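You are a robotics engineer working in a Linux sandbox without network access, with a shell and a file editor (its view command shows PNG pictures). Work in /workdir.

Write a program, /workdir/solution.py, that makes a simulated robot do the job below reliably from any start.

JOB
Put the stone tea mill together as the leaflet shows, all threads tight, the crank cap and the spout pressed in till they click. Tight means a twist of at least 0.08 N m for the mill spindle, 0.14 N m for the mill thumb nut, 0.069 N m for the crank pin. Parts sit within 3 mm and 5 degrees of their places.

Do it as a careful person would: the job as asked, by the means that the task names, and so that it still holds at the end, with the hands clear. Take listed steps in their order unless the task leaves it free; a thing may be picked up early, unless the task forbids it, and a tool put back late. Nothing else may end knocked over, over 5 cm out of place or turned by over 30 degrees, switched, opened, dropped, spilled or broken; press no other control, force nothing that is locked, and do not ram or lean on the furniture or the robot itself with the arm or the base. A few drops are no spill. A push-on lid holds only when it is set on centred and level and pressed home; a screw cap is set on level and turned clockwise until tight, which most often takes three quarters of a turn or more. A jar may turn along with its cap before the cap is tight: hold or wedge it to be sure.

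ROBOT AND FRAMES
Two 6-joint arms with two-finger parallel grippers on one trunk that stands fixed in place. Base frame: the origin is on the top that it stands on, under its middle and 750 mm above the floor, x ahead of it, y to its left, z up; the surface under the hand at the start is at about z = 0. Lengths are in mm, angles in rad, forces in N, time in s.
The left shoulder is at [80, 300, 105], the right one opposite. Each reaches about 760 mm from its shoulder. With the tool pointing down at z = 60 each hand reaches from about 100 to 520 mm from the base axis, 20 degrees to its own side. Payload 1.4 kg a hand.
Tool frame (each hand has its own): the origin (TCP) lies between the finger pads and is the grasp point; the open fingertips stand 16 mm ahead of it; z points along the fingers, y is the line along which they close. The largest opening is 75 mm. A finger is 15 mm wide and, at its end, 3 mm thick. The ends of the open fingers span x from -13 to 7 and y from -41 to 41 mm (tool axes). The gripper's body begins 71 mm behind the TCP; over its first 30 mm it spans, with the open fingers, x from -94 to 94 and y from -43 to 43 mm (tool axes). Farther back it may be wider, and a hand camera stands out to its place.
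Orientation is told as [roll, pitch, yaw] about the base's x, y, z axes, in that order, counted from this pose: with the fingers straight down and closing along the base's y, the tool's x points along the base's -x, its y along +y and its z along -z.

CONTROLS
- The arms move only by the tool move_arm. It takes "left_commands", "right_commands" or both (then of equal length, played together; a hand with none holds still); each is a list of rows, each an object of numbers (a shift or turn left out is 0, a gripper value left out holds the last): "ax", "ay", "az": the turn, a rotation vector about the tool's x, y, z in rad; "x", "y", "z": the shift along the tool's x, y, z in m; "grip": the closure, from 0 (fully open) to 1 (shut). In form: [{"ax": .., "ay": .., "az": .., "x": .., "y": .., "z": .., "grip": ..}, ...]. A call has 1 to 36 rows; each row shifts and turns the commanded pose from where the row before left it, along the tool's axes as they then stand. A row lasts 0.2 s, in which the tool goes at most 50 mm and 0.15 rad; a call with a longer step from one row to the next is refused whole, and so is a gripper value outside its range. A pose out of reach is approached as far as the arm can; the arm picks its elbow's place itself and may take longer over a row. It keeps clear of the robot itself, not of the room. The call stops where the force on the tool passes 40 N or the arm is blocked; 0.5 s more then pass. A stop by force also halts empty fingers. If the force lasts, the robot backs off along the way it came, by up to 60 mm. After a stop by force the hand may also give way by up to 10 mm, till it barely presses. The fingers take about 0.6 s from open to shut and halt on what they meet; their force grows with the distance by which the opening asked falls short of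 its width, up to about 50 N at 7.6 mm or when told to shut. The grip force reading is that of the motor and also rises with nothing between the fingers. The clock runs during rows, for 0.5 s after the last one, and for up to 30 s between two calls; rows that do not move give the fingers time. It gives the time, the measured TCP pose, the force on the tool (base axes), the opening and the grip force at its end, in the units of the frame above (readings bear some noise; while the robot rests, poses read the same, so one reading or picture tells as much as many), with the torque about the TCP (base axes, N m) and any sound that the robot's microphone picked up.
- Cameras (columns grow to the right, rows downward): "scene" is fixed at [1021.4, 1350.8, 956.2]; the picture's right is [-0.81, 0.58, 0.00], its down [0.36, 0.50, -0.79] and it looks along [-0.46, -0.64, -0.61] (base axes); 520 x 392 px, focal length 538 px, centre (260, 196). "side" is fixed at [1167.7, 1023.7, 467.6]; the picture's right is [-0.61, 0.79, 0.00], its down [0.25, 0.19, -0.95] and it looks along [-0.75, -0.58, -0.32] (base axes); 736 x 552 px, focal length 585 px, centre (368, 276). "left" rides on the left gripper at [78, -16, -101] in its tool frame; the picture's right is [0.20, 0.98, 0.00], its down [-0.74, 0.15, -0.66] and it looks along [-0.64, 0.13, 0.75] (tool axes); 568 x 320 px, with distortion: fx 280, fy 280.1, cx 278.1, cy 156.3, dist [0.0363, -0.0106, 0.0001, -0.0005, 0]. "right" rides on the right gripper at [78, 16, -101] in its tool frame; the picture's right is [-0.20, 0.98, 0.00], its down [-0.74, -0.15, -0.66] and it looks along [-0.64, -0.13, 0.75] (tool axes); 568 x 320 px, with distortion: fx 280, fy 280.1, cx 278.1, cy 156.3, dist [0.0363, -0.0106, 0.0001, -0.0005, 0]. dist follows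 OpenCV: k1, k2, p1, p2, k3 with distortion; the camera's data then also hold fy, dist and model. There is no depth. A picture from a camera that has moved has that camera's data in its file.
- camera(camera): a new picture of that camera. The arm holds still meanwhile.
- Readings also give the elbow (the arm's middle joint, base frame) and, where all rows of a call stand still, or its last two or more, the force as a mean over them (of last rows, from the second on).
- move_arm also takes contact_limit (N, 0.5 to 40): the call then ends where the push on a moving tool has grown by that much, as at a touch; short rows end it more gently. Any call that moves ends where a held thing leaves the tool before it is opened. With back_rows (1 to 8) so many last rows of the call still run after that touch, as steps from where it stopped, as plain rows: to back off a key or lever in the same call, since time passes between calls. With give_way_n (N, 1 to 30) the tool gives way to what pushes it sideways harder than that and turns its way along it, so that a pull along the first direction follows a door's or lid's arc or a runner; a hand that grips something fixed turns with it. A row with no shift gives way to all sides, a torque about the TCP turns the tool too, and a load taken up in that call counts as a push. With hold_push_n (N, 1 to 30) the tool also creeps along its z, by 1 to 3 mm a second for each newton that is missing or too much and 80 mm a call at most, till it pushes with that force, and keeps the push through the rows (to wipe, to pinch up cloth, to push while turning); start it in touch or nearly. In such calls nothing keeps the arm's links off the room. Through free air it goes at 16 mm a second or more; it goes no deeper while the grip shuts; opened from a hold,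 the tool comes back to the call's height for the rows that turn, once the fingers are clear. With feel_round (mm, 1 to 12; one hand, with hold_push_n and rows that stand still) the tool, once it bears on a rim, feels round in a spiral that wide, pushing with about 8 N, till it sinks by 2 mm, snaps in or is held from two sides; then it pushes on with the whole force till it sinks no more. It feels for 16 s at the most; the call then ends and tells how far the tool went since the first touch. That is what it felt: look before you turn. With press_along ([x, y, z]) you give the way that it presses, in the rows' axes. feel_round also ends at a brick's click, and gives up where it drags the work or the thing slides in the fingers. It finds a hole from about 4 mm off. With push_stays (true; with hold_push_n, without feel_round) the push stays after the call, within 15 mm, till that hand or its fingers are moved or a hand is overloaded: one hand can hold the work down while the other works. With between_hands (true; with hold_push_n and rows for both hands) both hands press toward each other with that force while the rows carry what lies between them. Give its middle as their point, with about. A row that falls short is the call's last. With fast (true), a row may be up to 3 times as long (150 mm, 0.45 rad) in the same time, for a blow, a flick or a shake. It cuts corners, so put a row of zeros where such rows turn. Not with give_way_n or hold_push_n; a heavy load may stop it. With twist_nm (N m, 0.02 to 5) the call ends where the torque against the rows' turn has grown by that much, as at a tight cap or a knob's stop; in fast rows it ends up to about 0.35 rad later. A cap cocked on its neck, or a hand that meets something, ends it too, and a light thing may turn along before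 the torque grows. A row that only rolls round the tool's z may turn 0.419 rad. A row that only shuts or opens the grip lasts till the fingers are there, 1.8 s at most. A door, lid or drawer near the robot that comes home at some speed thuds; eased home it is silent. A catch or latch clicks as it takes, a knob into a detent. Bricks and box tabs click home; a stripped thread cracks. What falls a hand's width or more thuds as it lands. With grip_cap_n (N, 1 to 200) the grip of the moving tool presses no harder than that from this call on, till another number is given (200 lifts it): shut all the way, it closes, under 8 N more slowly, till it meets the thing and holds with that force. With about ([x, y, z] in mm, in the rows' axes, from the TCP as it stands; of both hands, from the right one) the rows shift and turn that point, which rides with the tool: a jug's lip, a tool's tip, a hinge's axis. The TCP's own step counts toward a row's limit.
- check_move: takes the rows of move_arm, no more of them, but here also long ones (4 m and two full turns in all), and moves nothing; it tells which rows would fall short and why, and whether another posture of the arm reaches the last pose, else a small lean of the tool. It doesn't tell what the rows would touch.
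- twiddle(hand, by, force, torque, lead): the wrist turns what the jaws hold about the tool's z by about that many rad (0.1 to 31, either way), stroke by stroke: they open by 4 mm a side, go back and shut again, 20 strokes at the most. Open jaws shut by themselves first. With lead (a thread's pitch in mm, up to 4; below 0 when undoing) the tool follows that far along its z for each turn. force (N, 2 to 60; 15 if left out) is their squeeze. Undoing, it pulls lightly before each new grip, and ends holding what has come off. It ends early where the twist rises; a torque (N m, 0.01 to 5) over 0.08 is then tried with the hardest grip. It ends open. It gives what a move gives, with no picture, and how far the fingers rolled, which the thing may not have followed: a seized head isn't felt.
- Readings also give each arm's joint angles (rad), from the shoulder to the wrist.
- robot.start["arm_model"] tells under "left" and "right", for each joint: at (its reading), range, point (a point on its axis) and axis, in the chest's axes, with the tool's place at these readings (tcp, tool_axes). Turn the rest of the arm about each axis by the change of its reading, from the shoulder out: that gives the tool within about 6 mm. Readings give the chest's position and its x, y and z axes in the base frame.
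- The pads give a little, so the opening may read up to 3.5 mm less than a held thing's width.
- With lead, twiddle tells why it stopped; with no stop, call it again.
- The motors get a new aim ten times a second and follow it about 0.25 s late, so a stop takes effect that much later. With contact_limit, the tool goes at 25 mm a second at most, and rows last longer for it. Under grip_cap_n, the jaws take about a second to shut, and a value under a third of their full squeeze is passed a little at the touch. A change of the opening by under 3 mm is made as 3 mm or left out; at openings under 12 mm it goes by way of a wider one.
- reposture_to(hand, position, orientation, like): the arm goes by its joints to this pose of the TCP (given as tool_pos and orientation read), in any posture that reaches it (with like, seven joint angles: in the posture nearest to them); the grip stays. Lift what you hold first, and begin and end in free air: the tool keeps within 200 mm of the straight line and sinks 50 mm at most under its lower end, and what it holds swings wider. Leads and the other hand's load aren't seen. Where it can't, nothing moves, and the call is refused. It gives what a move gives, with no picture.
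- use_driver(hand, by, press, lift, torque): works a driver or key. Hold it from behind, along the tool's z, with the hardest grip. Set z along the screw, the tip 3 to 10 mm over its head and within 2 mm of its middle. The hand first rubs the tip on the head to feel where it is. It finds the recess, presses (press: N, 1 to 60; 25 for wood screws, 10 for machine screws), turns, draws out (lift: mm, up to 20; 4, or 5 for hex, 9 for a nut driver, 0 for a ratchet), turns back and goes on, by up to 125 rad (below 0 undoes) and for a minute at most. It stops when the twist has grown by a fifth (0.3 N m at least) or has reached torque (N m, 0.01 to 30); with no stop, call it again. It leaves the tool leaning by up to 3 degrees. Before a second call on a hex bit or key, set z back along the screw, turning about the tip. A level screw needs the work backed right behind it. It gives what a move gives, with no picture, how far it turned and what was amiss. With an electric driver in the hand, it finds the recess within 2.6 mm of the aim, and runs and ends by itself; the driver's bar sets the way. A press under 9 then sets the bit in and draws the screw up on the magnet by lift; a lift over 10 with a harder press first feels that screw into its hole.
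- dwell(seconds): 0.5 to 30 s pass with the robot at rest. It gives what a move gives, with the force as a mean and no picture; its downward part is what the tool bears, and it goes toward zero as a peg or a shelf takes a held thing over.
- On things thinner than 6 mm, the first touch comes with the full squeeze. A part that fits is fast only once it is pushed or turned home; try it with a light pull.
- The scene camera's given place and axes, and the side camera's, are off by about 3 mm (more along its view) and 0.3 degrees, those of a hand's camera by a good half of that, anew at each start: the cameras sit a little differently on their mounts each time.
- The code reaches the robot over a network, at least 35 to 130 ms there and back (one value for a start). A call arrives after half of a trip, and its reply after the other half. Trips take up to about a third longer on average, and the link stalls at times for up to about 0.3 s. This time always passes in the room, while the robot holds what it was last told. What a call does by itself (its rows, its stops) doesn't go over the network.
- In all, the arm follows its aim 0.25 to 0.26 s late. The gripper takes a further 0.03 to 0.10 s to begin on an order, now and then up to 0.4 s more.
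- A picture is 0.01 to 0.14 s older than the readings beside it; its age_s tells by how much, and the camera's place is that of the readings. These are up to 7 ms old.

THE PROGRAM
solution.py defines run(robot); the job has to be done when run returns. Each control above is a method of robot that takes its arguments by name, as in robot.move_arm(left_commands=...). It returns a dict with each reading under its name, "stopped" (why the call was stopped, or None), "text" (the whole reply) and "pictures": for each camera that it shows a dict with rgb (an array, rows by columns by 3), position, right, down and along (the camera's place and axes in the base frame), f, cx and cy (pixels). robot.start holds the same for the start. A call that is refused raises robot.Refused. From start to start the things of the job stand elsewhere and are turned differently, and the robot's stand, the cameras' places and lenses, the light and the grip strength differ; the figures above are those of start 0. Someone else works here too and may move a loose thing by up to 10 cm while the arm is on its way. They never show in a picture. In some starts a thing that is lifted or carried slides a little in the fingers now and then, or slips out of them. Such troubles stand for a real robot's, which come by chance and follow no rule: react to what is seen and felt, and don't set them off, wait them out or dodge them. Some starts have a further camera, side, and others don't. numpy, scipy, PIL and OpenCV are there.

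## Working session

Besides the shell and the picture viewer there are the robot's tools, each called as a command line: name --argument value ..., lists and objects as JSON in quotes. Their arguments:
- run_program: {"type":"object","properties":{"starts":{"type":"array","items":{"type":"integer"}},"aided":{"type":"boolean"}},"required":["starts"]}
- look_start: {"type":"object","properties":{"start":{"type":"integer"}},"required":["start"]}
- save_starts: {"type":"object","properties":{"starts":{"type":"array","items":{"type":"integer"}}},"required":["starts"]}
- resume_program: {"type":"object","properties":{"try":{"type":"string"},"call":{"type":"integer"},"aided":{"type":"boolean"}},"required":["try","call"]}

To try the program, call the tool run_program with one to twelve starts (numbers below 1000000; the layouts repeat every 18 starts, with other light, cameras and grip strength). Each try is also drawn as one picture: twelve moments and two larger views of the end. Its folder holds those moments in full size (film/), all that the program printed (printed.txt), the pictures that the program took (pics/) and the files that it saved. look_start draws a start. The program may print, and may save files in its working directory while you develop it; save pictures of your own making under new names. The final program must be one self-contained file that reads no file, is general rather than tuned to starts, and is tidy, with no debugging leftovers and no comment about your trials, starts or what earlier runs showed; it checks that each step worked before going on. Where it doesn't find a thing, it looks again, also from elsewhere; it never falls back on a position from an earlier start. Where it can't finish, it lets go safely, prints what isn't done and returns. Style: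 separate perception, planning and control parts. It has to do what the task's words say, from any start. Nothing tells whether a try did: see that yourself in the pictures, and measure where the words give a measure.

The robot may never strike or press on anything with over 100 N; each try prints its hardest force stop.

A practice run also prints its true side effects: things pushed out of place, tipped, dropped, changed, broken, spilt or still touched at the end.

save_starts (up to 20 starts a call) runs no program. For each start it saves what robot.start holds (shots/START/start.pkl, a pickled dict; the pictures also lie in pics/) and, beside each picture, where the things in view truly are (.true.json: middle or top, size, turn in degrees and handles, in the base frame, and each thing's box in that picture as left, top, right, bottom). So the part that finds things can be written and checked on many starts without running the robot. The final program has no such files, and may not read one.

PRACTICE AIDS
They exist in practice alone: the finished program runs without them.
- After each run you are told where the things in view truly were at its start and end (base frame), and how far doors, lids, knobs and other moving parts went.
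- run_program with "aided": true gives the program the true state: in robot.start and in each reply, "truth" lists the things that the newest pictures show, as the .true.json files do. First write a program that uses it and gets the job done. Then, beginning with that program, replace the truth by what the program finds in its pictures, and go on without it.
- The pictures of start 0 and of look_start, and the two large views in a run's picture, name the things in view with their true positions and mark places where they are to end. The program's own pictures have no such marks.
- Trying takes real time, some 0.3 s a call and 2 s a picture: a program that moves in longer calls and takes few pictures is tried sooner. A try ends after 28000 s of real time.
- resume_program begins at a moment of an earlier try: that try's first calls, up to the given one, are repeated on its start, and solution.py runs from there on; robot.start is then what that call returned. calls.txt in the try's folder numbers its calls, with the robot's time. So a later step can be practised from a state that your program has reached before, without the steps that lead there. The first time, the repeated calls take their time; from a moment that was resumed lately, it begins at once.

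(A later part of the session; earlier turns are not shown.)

```bash
cd /workdir && cat src/25_kinematics.py src/40_planning.py
```

```text
class Kinematics:
    """One arm's joints: a turn about the vertical, three pitch joints, the wrist's yaw and the roll."""

    def __init__(self, start, side):
        model = start["arm_model"][side]
        used = [i for i, axis in enumerate(model["axis"]) if np.linalg.norm(axis) > 0.5]
        chest = np.array(start["chest position"], float)
        self.rest = np.array(model["at"], float)[used]
        self.low, self.high = np.array(model["range"], float)[used].T
        self.points = np.array(model["point"], float)[used] + chest
        self.axes = unit(np.array(model["axis"], float)[used])
        self.tool = pose(Rotation.from_matrix(np.array(model["tool_axes"]).T).as_matrix(), model["tcp"] + chest)
        self.base = self.points[0, :2]
        self.level = np.r_[0, self.rest[1:4], np.pi / 2, 0]
        self.level[3] -= turn_vector(self.forward(self.level)[0][:3, :3] @ DOWN)[1]
        tool, points, axes = self.forward(self.level)
        self.signs = np.sign(axes[range(6), (2, 1, 1, 1, 0, 2)])
        wrist = np.array([points[5, 0], points[5, 1], points[4, 2]])
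        self.wrist = carry(inverse(tool), wrist)
        plane = [complex(p[0] - self.base[0], p[2]) for p in (*points[1:4], wrist)]
        self.shoulder, self.links = plane[0], np.diff(plane)

    def forward(self, angles):
        """The tool's pose, and a point on each joint's axis with its direction."""
        frame, points, axes = np.eye(4), [], []
        for point, axis, swing in zip(self.points, self.axes, turn(self.axes * (angles - self.rest)[:, None])):
            points.append(carry(frame, point))
            axes.append(frame[:3, :3] @ axis)
            frame = frame @ pose(swing, point - swing @ point)
        return frame @ self.tool, np.array(points), np.array(axes)

    def solve(self, tools):
        """The joint angles for one pose or many, and how far the elbow is from its limits (below 0: beyond)."""
        x, y, z = np.moveaxis(tools[..., :3, :3] @ self.wrist + tools[..., :3, 3] - (*self.base, 0), -1, 0)
        heading = np.arctan2(y, x)
        m, cos, sin = tools[..., :3, :3] @ DOWN, np.cos(heading)[..., None], np.sin(heading)[..., None]
        ahead, aside = cos * m[..., 0, :] + sin * m[..., 1, :], cos * m[..., 1, :] - sin * m[..., 0, :]
        pitch, yaw = np.arctan2(ahead[..., 2], m[..., 2, 2]), -np.arcsin(np.clip(aside[..., 2], -1, 1))
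        roll = np.arctan2(aside[..., 0], aside[..., 1])
        upper, fore, neck = self.links
        span = np.hypot(x, y) + 1j * z - neck * np.exp(-1j * pitch) - self.shoulder
        cosine = (abs(span) ** 2 - abs(upper) ** 2 - abs(fore) ** 2) / (2 * abs(upper) * abs(fore))
        elbow = np.angle(fore / upper) + np.arccos(np.clip(cosine, -1, 1))
        shoulder = -np.angle(span / (upper + fore * np.exp(-1j * elbow)))
        swings = np.stack([heading, shoulder, elbow, pitch - shoulder - elbow, yaw, roll], -1)
        return self.level + self.signs * swings, 3 * (1 - abs(cosine))

    def margin(self, angles):
        return np.minimum(angles - self.low, self.high - angles).min(-1)

    def spheres(self, angles):
        """The room that the links take up at each row of angles, as x, y, z and radius."""
        swings = (angles - self.level) * self.signs
        bends = np.exp(-1j * np.cumsum(swings[:, 1:4], axis=1))
        joints = self.shoulder + np.c_[np.zeros(len(angles)), np.cumsum(self.links * bends, axis=1)]
        shares = np.linspace(0.25, 1, 4)
        plane = np.hstack([joints[:, [k]] + shares * (joints[:, [k + 1]] - joints[:, [k]]) for k in range(3)])
        return np.stack([self.base[0] + plane.real * np.cos(swings[:, :1]),
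                         self.base[1] + plane.real * np.sin(swings[:, :1]), plane.imag, 0 * plane.imag + 50], -1)
# ======================================================================================================
# Planning
# ======================================================================================================

@dataclass(frozen=True)
class Step:
    """One step of the leaflet. The heights clear, mouth and rest count from the part's seat."""

    name: str
    host: str           # what the part goes on
    seat: tuple         # its place in the host's frame
    width: float        # across the fingers
    tip: float          # the fingertips stay so far above its foot
    clear: float        # from this height it comes straight down
    mouth: float        # here the close fit begins
    rest: float = 0.0   # here it stops when only set on
    force: float = 35.0
    prepare: str = ""   # what is done before it is fetched
    finish: str = ""    # what is done once it is set on
    weight: float = 0.0
    out: float = 0.0    # it comes down so far out from the mill's axis, and is then pushed in
    snug: bool = False  # it falls off unless it is pressed on while held


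STEPS = (
    Step("mill spindle", "mill base", (0, 0, 100), 13.7, 18, 30, 10.2, 6, 45, finish="screw"),
    Step("brass sleeve", "mill spindle", (0, 0, 0), 21.5, 16, 72, 45),
    Step("runner stone", "mill spindle", (0, 0, 0), 42.6, 33, 72, 40, force=200, finish="align", weight=5.9),
    Step("mill thumb nut", "mill spindle", (0, 0, 47.5), 26, 2.5, 31, 11.8, 6.5, 35, finish="screw"),
    Step("crank pin", "crank", (-80.6, 0, 26), 11.8, 28, 28, 9, 6, 38, finish="screw"),
    Step("crank grip", "crank pin", (0, 0, 12.3), 23.6, 20, 66, 44),
    Step("crank cap", "crank pin", (0, 0, 56.8), 19.6, 3, 28, 8.3, 1, 200, finish="press", snug=True),
    Step("copper hopper", "runner stone", (0, 0, 31.6), 60, 29, 45, 14.5, force=25, prepare="align"),
    Step("hopper lid", "copper hopper", (0, 0, 43.3), 19.6, 18, 25, 7, force=25),
    Step("powder bowl", "mill base", (124, 0, 12), 58, 17, 64, 5.5, force=30, prepare="swing"),
    Step("powder sieve", "powder bowl", (0, 0, 27.5), 58, 7.5, 25, 6, force=25),
    Step(SPOUT, "mill base", (81.3, 0, 65.3), 22, 1.5, 24, 14.3, 1, 30, "swing", "press", out=2.5),
)
RUNNER, LID, BOWL, SIEVE, LAST = STEPS[2], *STEPS[8:]

PAD, TIP = np.array([-2.5, 0.0, 6.0]), np.array([1.0, 0.0, 15.2])
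POLE = [(12 - 0.3 * z, 0, z, 36) for z in range(120, 650, 45)]
POLE_FOOT = [Lathe(BLACK, [(42, 0), (42, 94), (0, 94)])]
ARM_FOOT = [box(BLACK, (-39, 39), (-111, 111), (0, 59)), Lathe(BLACK, [(60, 0), (60, 140), (0, 140)])]
LEANS = np.arange(-25, 56, 10) * DEG
AZIMUTHS = np.arange(-180, 180, 15) * DEG
LEAST_ROOM, LEAST_MARGIN, BARRED = 3.0, 0.05, 15.0
PIVOT, CORNER = shift(x=-85), np.array([150.0, 82.0, 7.0])


def hold(tip, lean):
    """The tool's pose in a part's frame, leaning over from -x, with the fingertips at the height tip."""
    height = tip + 9.2 * np.cos(lean) + (8.8 if lean > 0 else 1.8) * abs(np.sin(lean))
    return pose(turn((0, -lean, 0)) @ DOWN, (0, 0, height)) @ shift(*-PAD)


def spins(angles):
    return np.array([upright(yaw=angle) for angle in angles])


def pointing(ways):
    """The tool's poses with its shut fingertips on the origin, for each azimuth, lean and lean to the side."""
    return np.array([upright(yaw=azimuth) @ pose(turn((side, 0, 0)) @ turn((0, -lean, 0)) @ DOWN) @ shift(*-TIP)
                     for azimuth, lean, side in ways])


def opening(step):
    return min(step.width + 24, FULL_GAP)


def release(step):
    return min(step.width + 14, FULL_GAP)


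def arm_pose(arm, heading, radius, height, lean):
    """A tool's pose in the plane of the arm; the heading counts away from the robot's middle."""
    side = np.sign(arm.kinematics.base[1])
    return upright(*arm.kinematics.base, 0, side * heading) @ pose(turn((0, -lean, 0)) @ DOWN, (radius, 0, height))


def rest_pose(arm):
    return arm_pose(arm, 20 * DEG, 290, 330, 50 * DEG)


def lookouts(arm):
    """Poses high over the table from which the hand's camera looks down."""
    poses = []
    for place in ((230, 250, 22 * DEG), (280, 280, 30 * DEG), (280, 340, 42 * DEG), (280, 400, 55 * DEG),
                  (350, 400, 55 * DEG)):
        angles = arm.kinematics.solve(arm_pose(arm, 0, *place))[0]
        for wrist in itertools.product((-45, -25, 0, 25, 45), (-105, -80, -50, 0, 50, 80, 105)):
            poses.append(arm.kinematics.forward(angles + np.r_[0, 0, 0, 0, wrist] * DEG)[0])
    base = shift(*arm.kinematics.base)
    headings = spins(np.arange(-75, 76, 15) * DEG)[:, None]
    return (base @ headings @ inverse(base) @ np.array(poses)).reshape(-1, 4, 4)


def table_points(arms, step=30):
    """Points spread over the table where an arm reaches."""
    x, y = np.mgrid[-20:700:step, -950:951:step].reshape(2, -1)
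    radius = np.min([np.hypot(x - arm.kinematics.base[0], y - arm.kinematics.base[1]) for arm in arms], 0)
    return np.c_[x, y, 0 * x + 20.0][(radius > 100) & (radius < 620) & (np.hypot(x, y) > 80)]


class Room:
    """What one arm has to keep clear of while the other rests. What it carries counts as part of the hand."""

    def __init__(self, scene, arm, other, ignore=()):
        self.arm = arm
        things = [thing for thing in scene.known if thing not in ignore]
        self.load = [carry(inverse(arm.pose) @ thing.pose, thing.corners) for thing in things
                     if thing.rides_on(arm.tool)]
        self.solids = [(thing.shape, inverse(thing.pose), carry(thing.pose, thing.middle), thing.size)
                       for thing in things if not thing.rides_on(arm.tool)]
        self.feet = [(shape, shift(*-place), place + 50 * UP, 130) for shape, place in
                     [(POLE_FOOT, np.zeros(3))] + [(ARM_FOOT, np.r_[one.kinematics.base, 0]) for one in (arm, other)]]
        hand, parked = hand_spheres(FULL_GAP, other.mount), rest_pose(other)
        hand = hand[hand[:, 3] > 10]
        self.robot = np.vstack([POLE, other.kinematics.spheres(other.kinematics.solve(parked[None])[0])[0] + (0, 0, 0, 6),
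                                np.c_[carry(parked, hand[:, :3]), hand[:, 3] + 10], (*parked[:3, 3], 60)])

    @staticmethod
    def _keep_off(free, points, radii, solids):
        """Lessen the room round each sphere to what the solids leave it."""
        for shape, to_local, middle, size in solids:
            near = np.nonzero(((points - middle) ** 2).sum(-1) < (size + radii + 30) ** 2)
            if len(near[0]):
                local = carry(to_local, points[near])
                free[near] = np.minimum(free[near], np.min([s.distance(local) for s in shape], 0) - radii[near[1]])

    def judge(self, tools, gap, carried=False):
        """For each pose: the room left round hand and arm (mm), and the joints' margin (rad)."""
        angles, margin = self.arm.tool.angles_for(tools)
        room, reached = np.zeros(len(tools)), np.flatnonzero(margin > -0.1)
        hand = hand_spheres(gap, self.arm.mount)
        hand = np.vstack([hand] + [np.c_[corners, np.zeros(len(corners))] for corners in self.load * carried])
        points = hand[:, :3] @ tools[reached, :3, :3].transpose(0, 2, 1) + tools[reached, None, :3, 3]
        links = self.arm.kinematics.spheres(angles[reached])
        points, radii = np.concatenate([points, links[..., :3]], 1), np.r_[hand[:, 3], np.full(links.shape[1], 50.0)]
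        free, own = points[..., 2] - radii, slice(len(hand))
        self._keep_off(free, points, radii, self.solids)
        self._keep_off(free[:, own], points[:, own], radii[own], self.feet)
        upper_arm = links[:, None, :3] - (0, 0, 0, 8)
        for spheres, bulk in ((self.robot, radii > 10), (upper_arm, np.flatnonzero(radii[own] > 10))):
            apart = np.linalg.norm(points[:, bulk, None] - spheres[..., :3], axis=-1) - spheres[..., 3]
            free[:, bulk] = np.minimum(free[:, bulk], apart.min(-1) - radii[bulk])
        room[reached] = free.min(1)
        return room, margin

    def cost(self, tools, gap, offsets, pressing=False):
        """How awkward each pose is, together with those that lie by the offsets above it and behind it. A hand
        that presses needs play in the wrist, which bends under the load."""
        shape, tools = tools.shape[:-2], tools.reshape(-1, 4, 4)
        cost, fit = np.full(len(tools), np.inf), np.arange(len(tools))
        least = np.full((2, len(tools)), np.inf)
        for rise, back in offsets:
            judged = self.judge(shift(z=rise) @ tools[fit] @ shift(z=-back), gap)
            least[:, fit] = np.minimum(least[:, fit], judged)
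            fit = np.flatnonzero((least[0] >= LEAST_ROOM) & (least[1] >= LEAST_MARGIN))
        angles = self.arm.tool.angles_for(tools[fit])[0]
        cost[fit] = (4 / np.minimum(least[0, fit], 20)) ** 2 + (0.07 / least[1, fit]) ** 2 + 0.15 * angles[:, 5] ** 2
        cost[fit] += 8 * pressing * np.maximum(angles[:, 3] + 0.35 - self.arm.kinematics.high[3], 0)
        for failed, penalty in self.arm.failures:
            alike = (tools[:, :3, :3] * failed[:3, :3]).sum((1, 2)) > 1 + 2 * np.cos(20 * DEG)
            cost += penalty * (alike & (np.linalg.norm(tools[:, :3, 3] - failed[:3, 3], axis=1) < 40))
        return cost.reshape(shape)

    def route(self, goal, gap):
        """Ways through the joints' space to a pose, the best first, each as a list of true poses to pass."""
        start, ways = self.arm.pose, []
        for stops in itertools.product([start], self._exits(start, gap), self._exits(goal, gap), [goal]):
            angles = self.arm.tool.angles_for(np.array(stops))[0]
            ways.append((np.abs(np.diff(angles, axis=0)).max(1).sum(), stops, angles))
        tight = []
        for _, stops, angles in sorted(ways, key=lambda way: way[0]):
            tools = np.array([self.arm.kinematics.forward(a + share * (b - a))[0] for a, b in zip(angles, angles[1:])
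                              for share in np.linspace(0, 1, 2 + int(np.abs(b - a).max() / 0.05))])
            drift = (start - tools[0], goal - tools[-1])
            tools += drift[0] + np.linspace(0, 1, len(tools))[:, None, None] * (drift[1] - drift[0])
            room = self.judge(tools, gap, carried=True)[0]
            from_ends = [np.linalg.norm(tools[:, :3, 3] - tools[end, :3, 3], axis=1) for end in (0, -1)]
            wanted = np.minimum(25, np.minimum(room[0] + 0.3 * from_ends[0], room[-1] + 0.3 * from_ends[1]) - 3)
            shortfall = (wanted - room).max()
            if shortfall <= 0:
                yield stops[1:]
            elif room.min() >= min(room[0] - 1, room[-1] - 1, 8):
                tight.append((shortfall, stops[1:]))
        yield from (stops for _, stops in sorted(tight, key=lambda way: way[0]))

    def backed(self, tool, most):
        """The pose drawn back along the fingers, as far as the arm reaches."""
        options = np.array([tool @ shift(z=-back) for back in np.linspace(most, 10, 7)])
        return options[np.argmax(np.r_[self.arm.tool.angles_for(options[:-1])[1] > LEAST_MARGIN, True])]

    def _exits(self, tool, gap):
        """Poses by which to leave or to come to a pose: higher ones, tipped outward as far as the arm needs."""
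        outward = unit(np.r_[tool[:2, 3] - self.arm.kinematics.base, 0])
        exits = [tool]
< truncated lines 258-292 >
...:
            tools = lookouts(arm)
            room, margin = self.room(arm).judge(tools, FULL_GAP, carried=True)
            tools = tools[(room > 35) & (margin > 0.1) & (tools[:, 2, 3] > floor)]
            cameras = tools @ arm.mount
            quality = np.array([arm.lens.sharpness(camera, points) for camera in cameras]).clip(0, detail) / detail
            way = np.abs(arm.tool.angles_for(tools)[0] - arm.tool.angles).max(1) + 4 * (active not in (arm, None))
            effort = 1 + way / 12 + sum(penalty * (np.linalg.norm(tools[:, :3, 3] - failed[:3, 3], axis=1) < 130)
                                        for failed, penalty in arm.failures) / 3
            for k in np.argsort(-np.maximum(quality - seen, 0) @ worths / effort)[:12]:
                shown = quality[k] * self.scene.open_to(cameras[k, :3, 3], points)
                options.append((np.maximum(shown - seen, 0) @ worths / effort[k], arm, tools[k], shown))
        return max(options, key=lambda option: option[0])[1:]

    def close_up(self, places, active):
        """The arm and the pose from which to see the first of some things well, and the others if possible.
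        Each is given with the pose at which it is looked for."""
        clouds = [carry(frame, thing.outline) for thing, frame in places]
        worths = np.concatenate([np.full(len(cloud), (0.25 if number else 1) / len(cloud))
                                 for number, cloud in enumerate(clouds)])
        return self.viewpoint(np.vstack(clouds), worths, 0, 1.4, active)[:2]

    def seat(self, step):
        place = self.scene[step.host].pose @ shift(*step.seat)
        return upright(*place[:3, 3], yaw_of(self.mill.pose))

    def _favour(self, arm):
        """The arm on the far side from the mill is less welcome."""
        return 0.5 * (arm.kinematics.base[1] * self.mill.pose[1, 3] < 0)

    @staticmethod
    def _holds(step):
        """The tool's poses in a part's frame, and their demerits."""
        if step.name != SPOUT:
            return np.array([hold(step.tip, lean) for lean in LEANS]), (LEANS - 20 * DEG) ** 2
        ways = list(itertools.product((-15, 0, 17, 22, 27), (0, np.pi), np.arange(-35, 36, 5) * DEG))
        return (np.array([upright(along, yaw=yaw) @ hold(step.tip, lean) for along, yaw, lean in ways]),
                np.array([0.04 * abs(along - 17) + lean ** 2 for along, _, lean in ways]))

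    @staticmethod
    def _turns(step):
        """The turns about its own axis with which a part may be taken, and their demerits. The spout may be
        taken tipped sideways, with the hand raised so that the lower finger stays clear."""
        if step.name != SPOUT:
            return spins(AZIMUTHS), 0 * AZIMUTHS
        tips = np.arange(-15, 16, 5) * DEG
        return (np.array([shift(z=25 * abs(np.sin(tip)) + 9 * np.cos(tip)) @ nudge([0, 0, 0, tip, 0, 0])
                          @ shift(z=-9) for tip in tips]), 100 * tips ** 2)

    @staticmethod
    def _landings(step):
        return spins([0] if step.name == SPOUT else AZIMUTHS)

    def _landing_costs(self, room, step, holds):
        offsets = ((0, 0), (step.clear / 3, 0), (step.clear, 0), (0, 25))
        return room.cost(self.seat(step) @ self._landings(step) @ holds[:, None], release(step), offsets, step.snug)

    def landing(self, step, arm):
        """The best turn over its seat for the part as the arm holds it; None if there is none."""
        costs = self._landing_costs(self.room(arm), step, inverse(self.scene[step.name].local)[None])[0]
        costs += 0.15 * np.abs(AZIMUTHS) if step is RUNNER else 0
        return self._landings(step)[costs.argmin()] if costs.min() < BARRED else None

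    def transfer(self, step):
        """The best way to take a part to its seat or, failing that, to a spot from where there is one."""
        thing = self.scene[step.name]
        holds, demerits = self._holds(step)
        turns, doubts = self._turns(step)
        rooms = [self.room(arm, thing) for arm in self.arms]
        takes = np.array([room.cost(thing.pose @ turns @ holds[:, None], opening(step), self.TAKE) for room in rooms])
        sets = np.array([self._landing_costs(room, step, holds) + self._favour(room.arm) for room in rooms])
        takes, sets = takes + demerits[:, None] + doubts, sets + demerits[:, None]
        total = takes[..., None] + sets[:, :, None]
        if step is RUNNER:
            total += 0.15 * np.abs(wrap(AZIMUTHS[:, None] - AZIMUTHS))
        a, h, t, _ = np.unravel_index(total.argmin(), total.shape)
        options = [Transfer(total.min(), self.arms[a], turns[t] @ holds[h])]
        if total.min() > sets.min() + 2.5:
            options += itertools.islice(self._relays(step, rooms, turns, takes, sets.min(2)), 6)
        best = min(options, key=lambda option: option.cost)
        if not np.isfinite(best.cost):
            raise Trouble(f"no arm can bring the {step.name} to its place")
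        return best

    def free_spots(self, thing):
        """Places on the table with room for a thing, the soundest and nearest to the mill first."""
        spots = table_points(self.arms, 35) * (1, 1, 0)
        radius = np.min([np.linalg.norm(spots[:, :2] - arm.kinematics.base, axis=1) for arm in self.arms], 0)
        spots = spots[(radius > 190) & (radius < 400) & (spots[:, 0] > 120)]
        spots = spots[self.finder.on_table(spots)]
        for other in self.scene.known:
            if other not in self.scene.family(thing) and not other.rides_on(Tool):
                spots = spots[other.distance(spots + 10 * UP) > thing.size + 25]
        distance = np.linalg.norm(spots - self.mill.pose[:3, 3], axis=1)
        return spots[np.argsort(distance + 4000 * self.finder.flaws(spots))]

    def _relays(self, step, rooms, turns, takes, sets):
        """Carries that leave a part on the table, placed so that a second one reaches its seat."""
        holds, firsts = self._holds(step)[0], takes.min(2)
        useful = np.isfinite(firsts) & (firsts <= np.sort(firsts, None)[:16].max())
        useful |= np.isfinite(sets) & (sets <= np.sort(sets, None)[:6].max())
        for spot in self.free_spots(self.scene[step.name]) if np.isfinite(firsts.min() + sets.min()) else ():
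            stops = shift(*spot) @ spins(AZIMUTHS)
            costs = np.full((*useful.shape, len(stops)), np.inf)
            for room, cost, some in zip(rooms, costs, useful):
                cost[some] = room.cost(stops @ holds[some][:, None], opening(step), self.TAKE)
            second = (costs + sets[..., None]).min((0, 1))
            total = firsts[..., None] + costs + (second if step.name == SPOUT else second.min())
            a, h, s = np.unravel_index(total.argmin(), total.shape)
            if np.isfinite(total.min()):
                spin = turns[takes[a, h].argmin()]
                yield Transfer(total.min() + 1, self.arms[a], spin @ holds[h], stops[s] @ inverse(spin))

    def righting(self, step):
        """The carry that stands a fallen part up on the table. The hand rolls it about the line along which the
        fingers close, and a squat part drops the last bit. Failing that, it is laid down more handily."""
        thing = self.scene[step.name]
        rest, tip = thing.rest, turn_vector(thing.rest[:3, :3])
        x, y, z = carry(rest, (0, 0, 4 if step.name == SPOUT else step.tip + 12))
        grasps = np.array([inverse(rest) @ upright(x, y, 0, np.arctan2(*tip[:2]) + flip) @ hold(max(z - 10, 1), lean)
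                           for flip in (0, np.pi) for lean in np.arange(-35, 46, 10) * DEG])
        steady = np.arctan2(np.abs(thing.corners[thing.corners[:, 2] < 1, 1]).max(), thing.middle[2])
        ways = list(itertools.product((0, 0.25, 0.5), (0, 5, 10) if step.name == SPOUT else (0, 2)))
        stands = np.array([shift(z=drop) @ laid(thing.corners, share * steady * unit(tip)) for share, drop in ways])
        demerits = np.array([6 * share ** 2 + 0.1 * drop for share, drop in ways])
        spots = np.array([shift(*spot) for spot in self.free_spots(thing)[:24:4]]).reshape(-1, 1, 4, 4)
        places = (spots @ spins(AZIMUTHS)).reshape(-1, 1, 4, 4)
        options = [Transfer(np.inf, None, None)]
        for arm in self.arms if len(spots) else ():
            cost = partial(self.room(arm, thing).cost, gap=opening(step), offsets=self.TAKE)
            takes, lays = cost(thing.pose @ grasps), cost(places @ rest @ grasps)
            ups = np.array([(cost(places @ stands @ grasp) + demerits).ravel() for grasp in grasps])
            stops, handy = (places @ stands).reshape(-1, 4, 4), lays + (lays + ups.min(1)).min(1)[:, None] + 3
            for take, grasp, up, lay in zip(takes, grasps, ups, handy.T):
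                options += [Transfer(take + up.min(), arm, grasp, stops[up.argmin()]),
                            Transfer(take + lay.min(), arm, grasp, places[lay.argmin(), 0] @ rest)]
        best = min(options, key=lambda option: option.cost)
        if best.arm is None:
            raise Trouble(f"no arm can stand the {step.name} up")
        return best

    def put_aside(self, step, arm):
        """A pose on the table to which the arm can bring the part that it holds."""
        thing, room = self.scene[step.name], self.room(arm)
        for rest, spot in itertools.product(thing.rests, self.free_spots(thing)):
            stops = shift(*spot) @ spins(AZIMUTHS) @ rest
            costs = room.cost(stops @ inverse(thing.local), opening(step), self.TAKE)
            if costs.min() < BARRED:
                return stops[costs.argmin()]
        raise Trouble(f"there is no room to put the {thing.name} down")

    def poke(self, step):
        """The arm and the pose in which its shut fingertips stand on top of a part that is to be pressed in.
        On the spout they lie across both walls."""
        thing, options = self.scene[step.name], []
        point, azimuths = (0, 0, 16), AZIMUTHS
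        if step.name == SPOUT:
            point, azimuths = (-3, 0, 12), np.array([-110, -100, -90, -80, -70, 70, 80, 90, 100, 110]) * DEG
        ways = list(itertools.product(azimuths, np.arange(5, 41, 5) * DEG, np.arange(-30, 31, 10) * DEG))
        demerits = np.array([3 * (lean - 20 * DEG) ** 2 + 3 * side ** 2 for _, lean, side in ways])
        tools = shift(*point) @ pointing(ways)
        for arm in self.arms:
            costs = self.room(arm, thing).cost(self.seat(step) @ tools, 0, ((4, 0), (20, 0), (20, 25)), True) + demerits
            options.append((costs.min() + self._favour(arm), arm, tools[costs.argmin()]))
        cost, arm, tool = min(options, key=lambda option: option[0])
        if not np.isfinite(cost):
            raise Trouble(f"no arm can press on the {thing.name}")
        return arm, tool

    @contextmanager
    def _swung(self, angle):
        """Suppose the mill turned about its back."""
        before = self.scene.state
        self.mill.loosen(np.zeros(6), self.mill.local @ PIVOT, np.r_[0, 0, 0, 0, 0, angle])
        yield
        self.scene.state = before

    def swing(self):
        """By how much the mill has to be turned for a hand to bring the spout to its seat with ease."""
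        scene, mill, options = self.scene, self.mill, [(np.inf, 0.0)]
        holds, demerits = self._holds(LAST)
        for angle in np.arange(-45, 46, 3) * DEG:
            with self._swung(angle):
                others = [thing for thing in scene.found if not thing.parent and thing is not mill]
                gaps = np.array([min(one.distance(carry(another.pose, another.outline)).min()
                                     for one, another in itertools.permutations((mill, other))) for other in others])
                for step in (BOWL, SIEVE):
                    scene[step.name].put(scene[step.host], shift(*step.seat), np.zeros(6))
                cost = min((self._landing_costs(self.room(arm, scene[SPOUT]), LAST, holds)[:, 0] + demerits).min()
                           for arm in self.arms)
            if abs(angle) > DEG:
                cost += 1.5 + 4 * abs(angle) + 0.1 * np.maximum(15 - gaps, 0).sum()
            options += [(cost, angle)] * bool(np.isfinite(cost))
        return min(options)[1]

    def shove(self, angle):
        """The arm that turns the mill by this angle with its shut fingers, and the tool's pose in the mill's
        frame, with the fingertips against the board's side at its front. They have to meet it first, or the
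        fingers would ride up its edge."""
        ways = list(itertools.product(AZIMUTHS, np.arange(-5, 46, 10) * DEG, np.arange(-40, 41, 10) * DEG))
        tools, way = pointing(ways), np.sign(angle)
        hand = hand_spheres(0, self.arms[0].mount)
        points = hand[hand[:, 3] <= 0, :3] @ tools[:, :3, :3].transpose(0, 2, 1) + tools[:, None, :3, 3]
        low, high = (np.where((points[..., 2] > a) & (points[..., 2] < b), way * points[..., 1], -99).max(1)
                     for a, b in ((-9, 4), (8, 20)))
        demerits = np.where(high < low - 1, [(lean - 15 * DEG) ** 2 + side ** 2 for _, lean, side in ways], np.inf)
        tools = np.array([shift(CORNER[0], -way * (CORNER[1] + reach), CORNER[2]) for reach in low]) @ tools
        options = []
        for arm in self.arms:
            near = shift(y=-16 * way) @ tools
            costs = demerits + self.room(arm).cost(self.mill.pose @ near, 0, ((0, 0), (20, 0), (20, 30)), True)
            for share in (0.5, 1):
                with self._swung(share * angle):
                    costs += self.room(arm).cost(self.mill.pose @ near, 0, ((0, 0), (20, 0)), True)
            options.append((costs.min(), arm, tools[costs.argmin()]))
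        cost, arm, tool = min(options, key=lambda option: option[0])
        if not np.isfinite(cost):
            raise Trouble("no arm can turn the mill")
        return arm, tool

    def strokes(self, step):
        """The best way to turn a seated part: the arm, the lean, and the least and greatest azimuth."""
        thing, options = self.scene[step.name], []
        for arm in self.arms:
            room, place = self.room(arm, thing), thing.pose[:3, 3]
            x, y = place[:2] - arm.kinematics.base
            azimuths = np.arctan2(y, x) + np.arange(-95, 96, 5) * DEG
            for lean in np.arange(10, 51, 5) * DEG:
                tools = shift(*place) @ spins(azimuths) @ hold(step.tip, lean)
                fit = room.cost(tools, step.width + 18, ((0, 0), (-step.rest / 2, 0), (8, 0))) < BARRED
                fit &= np.isfinite(room.cost(tools[[len(tools) // 2]], step.width + 18, ((0, 35),)))
                ends = np.flatnonzero(np.diff(np.r_[0, fit, 0])).reshape(-1, 2)
                bias = -1.4 * self._favour(arm) - 2 * lean
                options += [(azimuths[b - 1] - azimuths[a] + bias, arm, lean, azimuths[a + 1], azimuths[b - 2])
                            for a, b in ends if b - a > 8]
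        if not options:
            raise Trouble(f"no arm can turn the {step.name}")
        return max(options, key=lambda option: option[0])[1:]
```

```bash
cd /workdir && cat src/50_control.py
```

```text
# ======================================================================================================
# Control
# ======================================================================================================

class Arm:
    """One arm. Goals are true poses; the commands and readings behind them stay in here."""

    STIFFNESS = np.array([80, 80, 80, 10, 10, 10]) * 1000.0
    MOST_STRAIN = 20.0

    def __init__(self, robot, side, scene):
        self.robot, self.side = robot, side
        self.lift, self.lift_point, self.clicked = 0.0, PAD, False
        self.reply, self.aim, self.failures = robot.start, None, []
        self.kinematics = Kinematics(robot.start, side)
        self.command = self._reading()
        self.tool = Tool(scene.estimate, self.kinematics, self.command)
        self.mount, self.pictures = inverse(self.command) @ picture_pose(robot.start["pictures"][side]), 1
        self.camera = Frame(scene.estimate)
        self.camera.put(self.tool, self.mount, spread(1.5, 1.8, 0.004, 0.004))
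        self.lens = View(robot.start["pictures"][side], self.camera, hand_shape(FULL_GAP))
        self.fingers = Thing(scene.estimate, "fingers", finger_shape(FULL_GAP))
        self.fingers.put(self.tool, np.eye(4), spread(0.2, 0.3, 0, 0))

    def sense(self, name):
        return np.array(self.reply[f"{self.side}_{name}"], float)

    def _reading(self):
        return pose(Rotation.from_euler("xyz", self.sense("orientation")).as_matrix() @ DOWN, self.sense("tool_pos"))

    @property
    def pose(self):
        return self.tool.pose

    @property
    def gap(self):
        return float(self.sense("finger_gap"))

    @property
    def holds(self):
        """Whether something keeps the closing fingers apart."""
        return self.gap > 2.5

    def spans(self, width):
        """Whether the fingers stand as they would on a thing of this width."""
        return abs(self.gap + 1 - width) < 4

    def view(self):
        picture = self.robot.camera(camera=self.side)["pictures"][self.side]
        self.pictures += 1
        self.mount = blend(self.mount, inverse(self._reading()) @ picture_pose(picture), 1 / self.pictures)
        self.tool.read(picture_pose(picture) @ inverse(self.mount))
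        return View(picture, self.camera, hand_shape(self.gap))

    def _rows(self, commands):
        rows = []
        for before, after in zip([self.command] + commands, commands):
            step = inverse(before) @ after
            values = np.r_[step[:3, 3] / 1000, turn_vector(step[:3, :3])]
            rows.append(dict(zip(("x", "y", "z", "ax", "ay", "az"), values.tolist())))
        return rows

    def attempt(self, commands, gaps=None, **options):
        """Send commanded poses, with finger openings by row number. Return why it stopped early, or None."""
        for first in range(0, len(commands), 36):
            batch = commands[first:first + 36]
            rows = self._rows(batch)
            for number, gap in (gaps or {}).items():
                if first <= number < first + 36:
                    rows[number - first]["grip"] = float(np.clip(1 - gap / FULL_GAP, 0, 1))
            try:
                self.reply = self.robot.move_arm(**{f"{self.side}_commands": rows}, **options)
            except self.robot.Refused as refusal:
                return f"refused a move ({refusal})"
            self.tool.read(self._reading())
            self.command = batch[-1]
            self.clicked |= bool(re.search(r"heard:.*(click|snap)", self.reply["text"]))
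            if self.reply["stopped"]:
                self.command, self.lift = self.tool.reading, 0.0
                return self.reply["stopped"]
            if "out of reach" in self.reply["text"]:
                self.command = self.slack
                if separation(self.command, batch[-1])[0] > 12:
                    return "is at the end of its reach"
        return None

    def play(self, commands, gaps=None, **options):
        why = self.attempt(commands, gaps, **options)
        if why:
            raise (Trouble if "left the tool" in why else Blocked)(f"the {self.side} arm {why}")

    def allows(self, commands):
        """Whether the robot would follow these commands all the way."""
        some = [commands[k] for k in np.unique(np.linspace(0, len(commands) - 1, 30).round().astype(int))]
        try:
            return "fall short" not in self.robot.check_move(**{f"{self.side}_commands": self._rows(some)})["text"]
        except self.robot.Refused:
            return True

    def open(self, gap):
        self.play([self.command], {0: gap})

    def close(self, force):
        self.play([self.command], {0: 0.0}, grip_cap_n=force)

    def _yield(self, angles, lift):
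        """By how much the commands have to lead the joints for the hand to bear an upward force."""
        tool, points, axes = self.kinematics.forward(angles)
        return (np.cross(carry(tool, self.lift_point) - points, lift * UP) * axes).sum(1) / self.STIFFNESS

    def _posture(self, angles):
        """The command for joint angles, as far as their ranges allow."""
        return self.kinematics.forward(np.clip(angles, self.kinematics.low + 0.01, self.kinematics.high - 0.01))[0]

    @property
    def slack(self):
        """The command under which the hand stays where it is and bears nothing but its load."""
        return self._posture(self.tool.angles + self._yield(self.tool.angles, self.lift))

    @property
    def strain(self):
        """How far the hand is kept from where the command would bring it."""
        return separation(self.command, self.slack)[0]

    def relax(self):
        self.play(straight(self.command, self.slack, 15))

    def resync(self):
        """In free air a large lag means that a stop has left the robot with another command than noted here."""
        distance, angle = separation(self.command, self.slack)
        if distance > 11 or angle > 0.05:
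            self.command = self.slack

    def bearing(self, lift, point=None):
        """Commands by which the hand, where it is, takes up a weight (below 0: presses down) at a tool point."""
        angles = self.kinematics.solve(self.command)[0] - self._yield(self.tool.angles, self.lift)
        self.lift, self.lift_point = lift, self.lift_point if point is None else point
        return straight(self.command, self._posture(angles + self._yield(self.tool.angles, lift)), 8)

    def joint_path(self, stops, pace=42.0):
        """Commands that pass the true poses, pace apart at most, with the joints turning evenly in between."""
        angles = self.kinematics.solve(np.array([self.command] + [self.tool.reading_for(stop) for stop in stops]))[0]
        angles[1:] += [self._yield(row, self.lift) for row in angles[1:]]
        commands = []
        for a, b in zip(angles, angles[1:]):
            count = int(np.ceil(np.abs(b - a).max() / 0.14))
            while count:
                shares = np.r_[0, np.arange(count + 1) + 0.5, count + 1] / (count + 1)
                poses = [self.kinematics.forward(a + share * (b - a))[0] for share in shares]
                excess = max(max(length / pace, swing / 0.13) for length, swing in map(separation, poses, poses[1:]))
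                if excess <= 1:
                    commands += poses[1:] if np.abs(b - a).max() > 0.005 else []
                    break
                count = int(np.ceil(count * excess))
        return commands or [self.command]

    def command_for(self, goal):
        """The command that brings the hand to a true pose, if the arm lags behind it as it does now."""
        commanded, wanted = self.kinematics.solve(np.array([self.command, self.tool.reading_for(goal)]))[0]
        return self._posture(commanded + wanted - self.tool.angles)

    def go(self, goal, step=20.0, **options):
        """Move straight to a pose."""
        self.play(straight(self.command, self.command_for(goal), step), **options)

    def slide(self, offset, step=10.0, **options):
        self.play(straight(self.command, shift(*offset) @ self.command, step), **options)

    def settle(self, goal, point, across, along, tries=3):
        """Nudge the hand until a point of the tool is where it would be at the goal."""
        for _ in range(tries):
            miss = carry(goal, point) - carry(self.pose, point)
            if np.hypot(*miss[:2]) < across and abs(miss[2]) < along:
                break
            if self.strain > self.MOST_STRAIN:
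                raise Trouble(f"something is in the {self.side} hand's way")
            self.slide(miss * (1, 1, abs(miss[2]) > along))
```

```bash
cd /workdir && sed -n 1,300p src/60_job.py
```

```text
# ======================================================================================================
# The job
# ======================================================================================================

class Skills:
    """Looking and moving about. One arm works at a time, while the other rests."""

    GOOD = 0.5
    SLIDE = np.array([2.0, 0.15, 2.5, 0.004, 0.04, 0.004])

    def __init__(self, robot):
        self.robot, self.scene = robot, Scene()
        self.arms, self.active = [Arm(robot, side, self.scene) for side in ("left", "right")], None
        self.overhead = Frame(self.scene.estimate)
        self.overhead.put(None, picture_pose(robot.start["pictures"]["scene"]), spread(3, 5, 0.005, 0.005))
        self.finder = Finder(self.scene, [(0, 0)] + [arm.kinematics.base for arm in self.arms])
        self.planner = Planner(self.scene, self.arms, self.finder)
        self.mill, self.runner, self.crank = (self.scene[name] for name in ("mill base", "runner stone", "crank"))
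        self.glances = Counter()

    # ---- looking -------------------------------------------------------------------------------------

    def calibrate(self, arm, view):
        """Fit the open fingers, which tells where the camera sits on the hand."""
        hand, view.hand, arm.fingers.shape = view.hand, None, finger_shape(arm.gap)
        self.scene.observe(view, [arm.fingers], 0.55)
        view.hand = hand

    def guesses(self, thing):
        """Allow for a slight chance move of a thing, and list the larger ones that it may have made, each with
        its handicap. A held thing drops between the fingers or, less likely, tips there."""
        if isinstance(thing.parent, Tool):
            thing.loosen(0.08 * self.SLIDE, shift(*PAD))
            plumb = pose(turn((0, np.arctan2(*-thing.parent.pose[2, (0, 2)]), 0)), PAD)
            overlap = carry(thing.pose, thing.corners)[:, 2].max() - carry(thing.parent.pose, TIP)[2]
            drops = [(0.1, partial(thing.loosen, np.r_[0.1 * drop, 0.15, 1, 0.004, 0.002 * drop, 0.004], plumb,
                                   np.r_[0, 0, drop, 0, 0, 0])) for drop in np.arange(1.5, overlap, 2.0)]
            return drops + [(0.18 + abs(swing) / 2, partial(thing.loosen, self.SLIDE, plumb, np.r_[0, 0, drop, 0, swing, 0]))
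                            for swing in (0, 0.1, -0.1, 0.2, -0.2, 0.3, -0.3) for drop in (0, 5)]
        if thing is self.crank:
            self.runner.stir(0, 0, 0.02)
            return [(0.1, partial(self.runner.stir, 0, 0, 0.05, swing)) for swing in (0.1, -0.1, 0.22, -0.22, 0.34, -0.34)]
        thing.stir(0.5, 0.03, 0.005)
        return [(0.1, partial(thing.stir, 3.5, 0.1, 0.03, swing)) for swing in [0] + [np.pi] * (thing.name == SPOUT)]

    def look(self, arm, *needed):
        """Take a picture and fit all that it shows; the needed things have to be found in it."""
        scene, view = self.scene, arm.view()
        guesses = {thing: self.guesses(thing) for thing in needed}
        groups = {thing: [thing] for thing in needed}
        if self.crank in needed:
            groups[self.crank] += [rider for rider in scene.family(self.crank)[1:] if rider not in needed]
        others = [thing for thing in scene.in_view(view)
                  if thing not in sum(groups.values(), []) and not thing.rides_on(arm.tool)]
        riders = [thing for thing in others if any(map(thing.rides_on, needed))]
        for thing, share in scene.observe(view, [thing for thing in others if thing not in riders], self.GOOD).items():
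            if share < 0.2 and not thing.parent and self.finder.shown(view, thing) > 0.95:
                self.doubt(thing)
        for thing in needed:
            held, least = thing.parent is arm.tool, 0.33 if thing is self.crank else 0.45
            share = scene.choose(view, groups[thing], guesses[thing], least)
            if held and (share < 0.25 or not arm.holds):
                raise Trouble(f"the {thing.name} has slipped")
            if not held and share < least:
                self.doubt(thing)
                raise Trouble(f"the {thing.name} isn't where it was")
            thing.trust = Thing.SURE
        scene.observe(view, riders, self.GOOD)
        return view

    def bearers(self, thing):
        """The crank, if the thing goes round with it."""
        return [self.crank] * (thing is self.crank or thing.rides_on(self.crank))

    def doubt(self, thing):
        """Have a thing searched for again. One on a peg may have been moved with its board."""
        if thing.parent is self.scene["peg board"]:
            self.doubt(thing.parent)
        thing.trust = Thing.LOST if thing.parent and thing is not self.crank else Thing.SIGHTED
        self.glances[thing] = 0

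    def loaded(self, arm):
        return any(thing.parent is arm.tool for thing in self.scene.found)

    def look_out(self, arm, tool):
        self.travel(arm, tool, None if self.loaded(arm) else FULL_GAP)

    def inspect(self, thing):
        """Look at a thing from a place that shows it well."""
        arm, tool = self.planner.close_up([(thing, thing.pose)], self.active)
        self.look_out(arm, tool)
        self.look(arm, thing)

    def leads(self, wanted):
        """The things that deserve a closer look, each with the pose at which to look for it."""
        leads = [(thing, thing.pose) for thing in self.scene.found
                 if thing.trust == Thing.SIGHTED and self.glances[thing] < (1 if thing.name in BYSTANDERS else 3)]
        for thing in wanted:
            haunts = [host.pose @ local for host, local in thing.haunts if not host.lost]
            if thing.trust == Thing.LOST and self.glances[thing] < len(haunts):
                leads.append((thing, haunts[self.glances[thing]]))
        return sorted(leads, key=lambda lead: (lead[0].name in BYSTANDERS, self.glances[lead[0]]))

    def survey(self, wanted):
        """Look round, from ever new places, until the wanted things are found and nothing is in doubt."""
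        table = table_points(self.arms)
        seen, overhead_turn = np.zeros(len(table)), 4 if self.active else 0
        for count in range(30):
            lost = [thing for thing in wanted if thing.lost or thing.trust < Thing.SURE and thing.name not in BYSTANDERS]
            leads = self.leads(wanted)
            if not lost and not leads:
                return
            if count == overhead_turn:
                self.park()
                self.finder.scan(View(self.robot.camera(camera="scene")["pictures"]["scene"], self.overhead))
                continue
            if leads:
                self.glances[leads[0][0]] += 1
                arm, tool = self.planner.close_up(leads, self.active)
            else:
                middles = [thing.pose[:3, 3] for thing in lost + [self.mill] if thing.known][:1]
                worths = 0.05 + sum(1 / (1 + ((table - middle) ** 2).sum(1) / 200 ** 2) for middle in middles)
                detail = 0.9 if min(thing.size for thing in lost) < 60 else 0.4
                arm, tool, shown = self.planner.viewpoint(table, worths + 0 * seen, seen, detail, self.active)
                if np.maximum(shown - seen, 0).sum() < 8:
                    return
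                seen = np.maximum(seen, shown)
            arm.failures.append((tool, 1.0))
            with suppress(Blocked):
                self.look_out(arm, tool)
            self.finder.scan(self.active.view())

    # ---- moving about --------------------------------------------------------------------------------

    def travel(self, arm, goal, gap=None, then=None):
        """Go to a pose by a clear way, if the robot can follow it and go on from there to the pose then."""
        if self.active not in (None, arm):
            self.park()
        self.active, arm.aim = arm, goal if then is None else then
        arm.resync()
        onward = [] if then is None else [arm.tool.reading_for(then)]
        for stops in itertools.islice(self.planner.room(arm).route(goal, max(gap or 0, arm.gap)), 5):
            commands = arm.joint_path(stops, 26 if self.loaded(arm) else 42)
            if arm.allows(commands + onward):
                row = sum(separation(commands[0], command)[0] < 40 for command in commands[:-1][:6])
                arm.play(commands, {} if gap is None else {row: gap})
                return arm.resync()
        raise Blocked(f"the {arm.side} arm has no clear way")

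    def park(self):
        if self.active:
            self.travel(self.active, rest_pose(self.active))
        self.active = None

    def reach_for(self, arm, thing, grasp, gap):
        """Bring the open hand round a thing; grasp is the tool's pose in the thing's frame."""
        planned = thing.pose @ grasp
        self.travel(arm, self.planner.room(arm).backed(planned, 70), gap, planned)
        self.calibrate(arm, self.look(arm, *self.bearers(thing), thing))
        distance, angle = separation(planned, thing.pose @ grasp)
        if distance > 15 or angle > 15 * DEG:
            raise Trouble(f"the {thing.name} lies otherwise than planned")
        arm.go(thing.pose @ grasp @ shift(z=-26))
        self.look(arm, thing)
        arm.go(thing.pose @ grasp @ shift(z=-6))
        arm.go(thing.pose @ grasp)
        arm.settle(thing.pose @ grasp, PAD, 1.3, 1.3, 2)

    def let_go(self, arm, gap):
        if arm.lift:
            arm.play(arm.bearing(0.0))
        arm.tool.load = 0.0
        arm.open(gap)
        arm.go(self.planner.room(arm).backed(arm.pose, 50), 15)


class Assembly(Skills):
    """The leaflet's steps. Each raises Trouble where it goes wrong, and can be taken up again from there."""

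    ATTEMPTS = 10
    PROBES = ((0, 0), (0, 0), (1.5, 0), (-1.5, 0), (0, 1.5), (0, -1.5), (3, 0), (-3, 0))

    def __init__(self, robot):
        super().__init__(robot)
        self.done, self.turned = set(), 0.0

    # ---- carrying ------------------------------------------------------------------------------------

    def pick(self, step, arm, grasp):
        thing = self.scene[step.name]
        self.reach_for(arm, thing, grasp, opening(step))
        thing.handled = True
        arm.close(step.force)
        if not arm.spans(step.width):
            self.doubt(thing)
            raise Trouble(f"the fingers missed the {thing.name}")
        support, askew = thing.parent, np.arcsin(grasp[2, 1])
        thing.hand_to(arm.tool, spread(0.4, 0.3, 0.01, 0))
        thing.loosen(np.array([0, 1.5, 0, 0.01 + abs(askew) / 2, 0, 0.01]), shift(*PAD),
                     np.r_[0, 0, 0, -askew / 2, 0, 0])
        thing.loosen(spread(0, 0, 0, 0.02 * (thing.name in TURNED)))
        if support is self.scene["peg board"]:
            support.loosen(spread(1.5, 0, 0, 0.02))
        self.lift(step, arm)
        self.look(arm, thing)

    def lift(self, step, arm):
        """Take up the held part's weight and raise it straight off what it stands on."""
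        thing = self.scene[step.name]
        beside, above, _ = self.misfit(step)
        rise = step.clear - above if beside < 15 else 40 - thing.pose[2, 3] if thing.pose[2, 3] < 25 else 15
        arm.tool.load = step.weight / 6
        start, taut = arm.pose, arm.bearing(step.weight, carry(thing.local, (0, 0, thing.middle[2])))
        arm.play(taut + straight(taut[-1], shift(z=np.clip(rise, 0, 16)) @ taut[-1], 4))
        if rise > 16:
            arm.go(shift(z=rise) @ start)

    def put_down(self, step, arm, stop):
        """Leave the held part on the table."""
        thing = self.scene[step.name]
        self.travel(arm, shift(z=30) @ stop @ inverse(thing.local), then=stop @ inverse(thing.local))
        self.look(arm, thing)
        arm.go(shift(z=8) @ stop @ inverse(thing.local))
        arm.slide((stop[2, 3] - 3 - thing.pose[2, 3]) * UP, 4)
        ground = thing.pose @ inverse(thing.rest)
        thing.lay(upright(*ground[:2, 3], 0, yaw_of(ground)) @ thing.rest, 2.5 + 10 * tilt_of(ground), 0.03)
        self.let_go(arm, release(step))

    def stand_up(self, step):
        transfer = self.planner.righting(step)
        self.pick(step, transfer.arm, transfer.grasp)
        self.put_down(step, transfer.arm, transfer.stop)
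        self.look(transfer.arm, self.scene[step.name])

    def set_on(self, step, arm, landing):
        """Lower the held part onto its seat. Where it stops at the mouth, probe round about."""
        thing, host = self.scene[step.name], self.scene[step.host]

        def goal(height, aside=(0, 0)):
            tool = self.planner.seat(step) @ shift(step.out, 0, height) @ landing @ inverse(thing.local)
            back = unit(tool[:3, 0] * (1, 1, 0))
            return shift(*aside[0] * back + aside[1] * np.cross(UP, back)) @ tool

        def line_up(tool, tolerance):
            arm.go(tool)
            arm.settle(tool, thing.local[:3, 3], tolerance, 2.5)

        def lower(height, pace):
            arm.slide((height - self.misfit(step)[1]) * UP, pace)

        def entered():
            beside, above, _ = self.misfit(step)
            return self.clicked(step) or beside < 7 and above < max(step.mouth - 3, (step.mouth + step.rest) / 2)

        self.travel(arm, goal(step.clear), then=goal(step.rest))
        self.look(arm, thing, self.mill, *self.bearers(host))
        if step.clear > step.mouth + 20:
            line_up(goal(step.clear - 4), 2.0)
        for aside in self.PROBES:
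            line_up(goal(step.mouth + 6), 1.5)
            self.look(arm, thing, *self.bearers(host))
            line_up(goal(step.mouth + 3, aside), 0.7)
            lower(step.mouth - 8, 3)
            if step.snug:
                self.push(arm, thing.local[:3, 3], 32, lambda force: force >= 8 and not entered())
            if entered():
                break
        else:
            raise Trouble(f"the {thing.name} doesn't go on the {host.name}")
        if step.out:
            arm.slide(-(step.out + 3) * self.mill.pose[:3, 0], 2)
        while self.misfit(step)[1] > step.rest + 14:
            height = self.misfit(step)[1] - 11
            arm.go(goal(height), 4)
            if self.misfit(step)[1] > height + 7:
                arm.relax()
                break
        else:
            lower(min(step.rest - 4, self.misfit(step)[1]), 6)
        here = inverse(host.pose) @ thing.pose
        thing.put(host, upright(*step.seat, yaw_of(here)) @ shift(z=np.clip(self.misfit(step)[1], 0, step.rest + 1)),
                  spread(0.7 + step.out, 2, 0.015, 0.02 * (thing.name in TURNED)))
        self.let_go(arm, release(step))

    def misfit(self, step):
        """How far a part lies beside its seat and above it, and how much it tilts."""
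        here = inverse(self.planner.seat(step)) @ self.scene[step.name].pose
        return np.hypot(*here[:2, 3]), here[2, 3], tilt_of(here)

    def seated(self, step):
        thing, (beside, above, tilt) = self.scene[step.name], self.misfit(step)
        slack = 2 if step.finish == "press" else 1
        return thing.parent is self.scene[step.host] and (self.clicked(step) or (
            beside < 4.5 and -4 < above < step.rest + 3.5 * slack and tilt < 5 * DEG * slack))

    def clicked(self, step):
        return step.finish == "press" and any(arm.clicked for arm in self.arms)

    def bring(self, step):
        """Take a part to its seat, by way of the table where no single grasp serves."""
```

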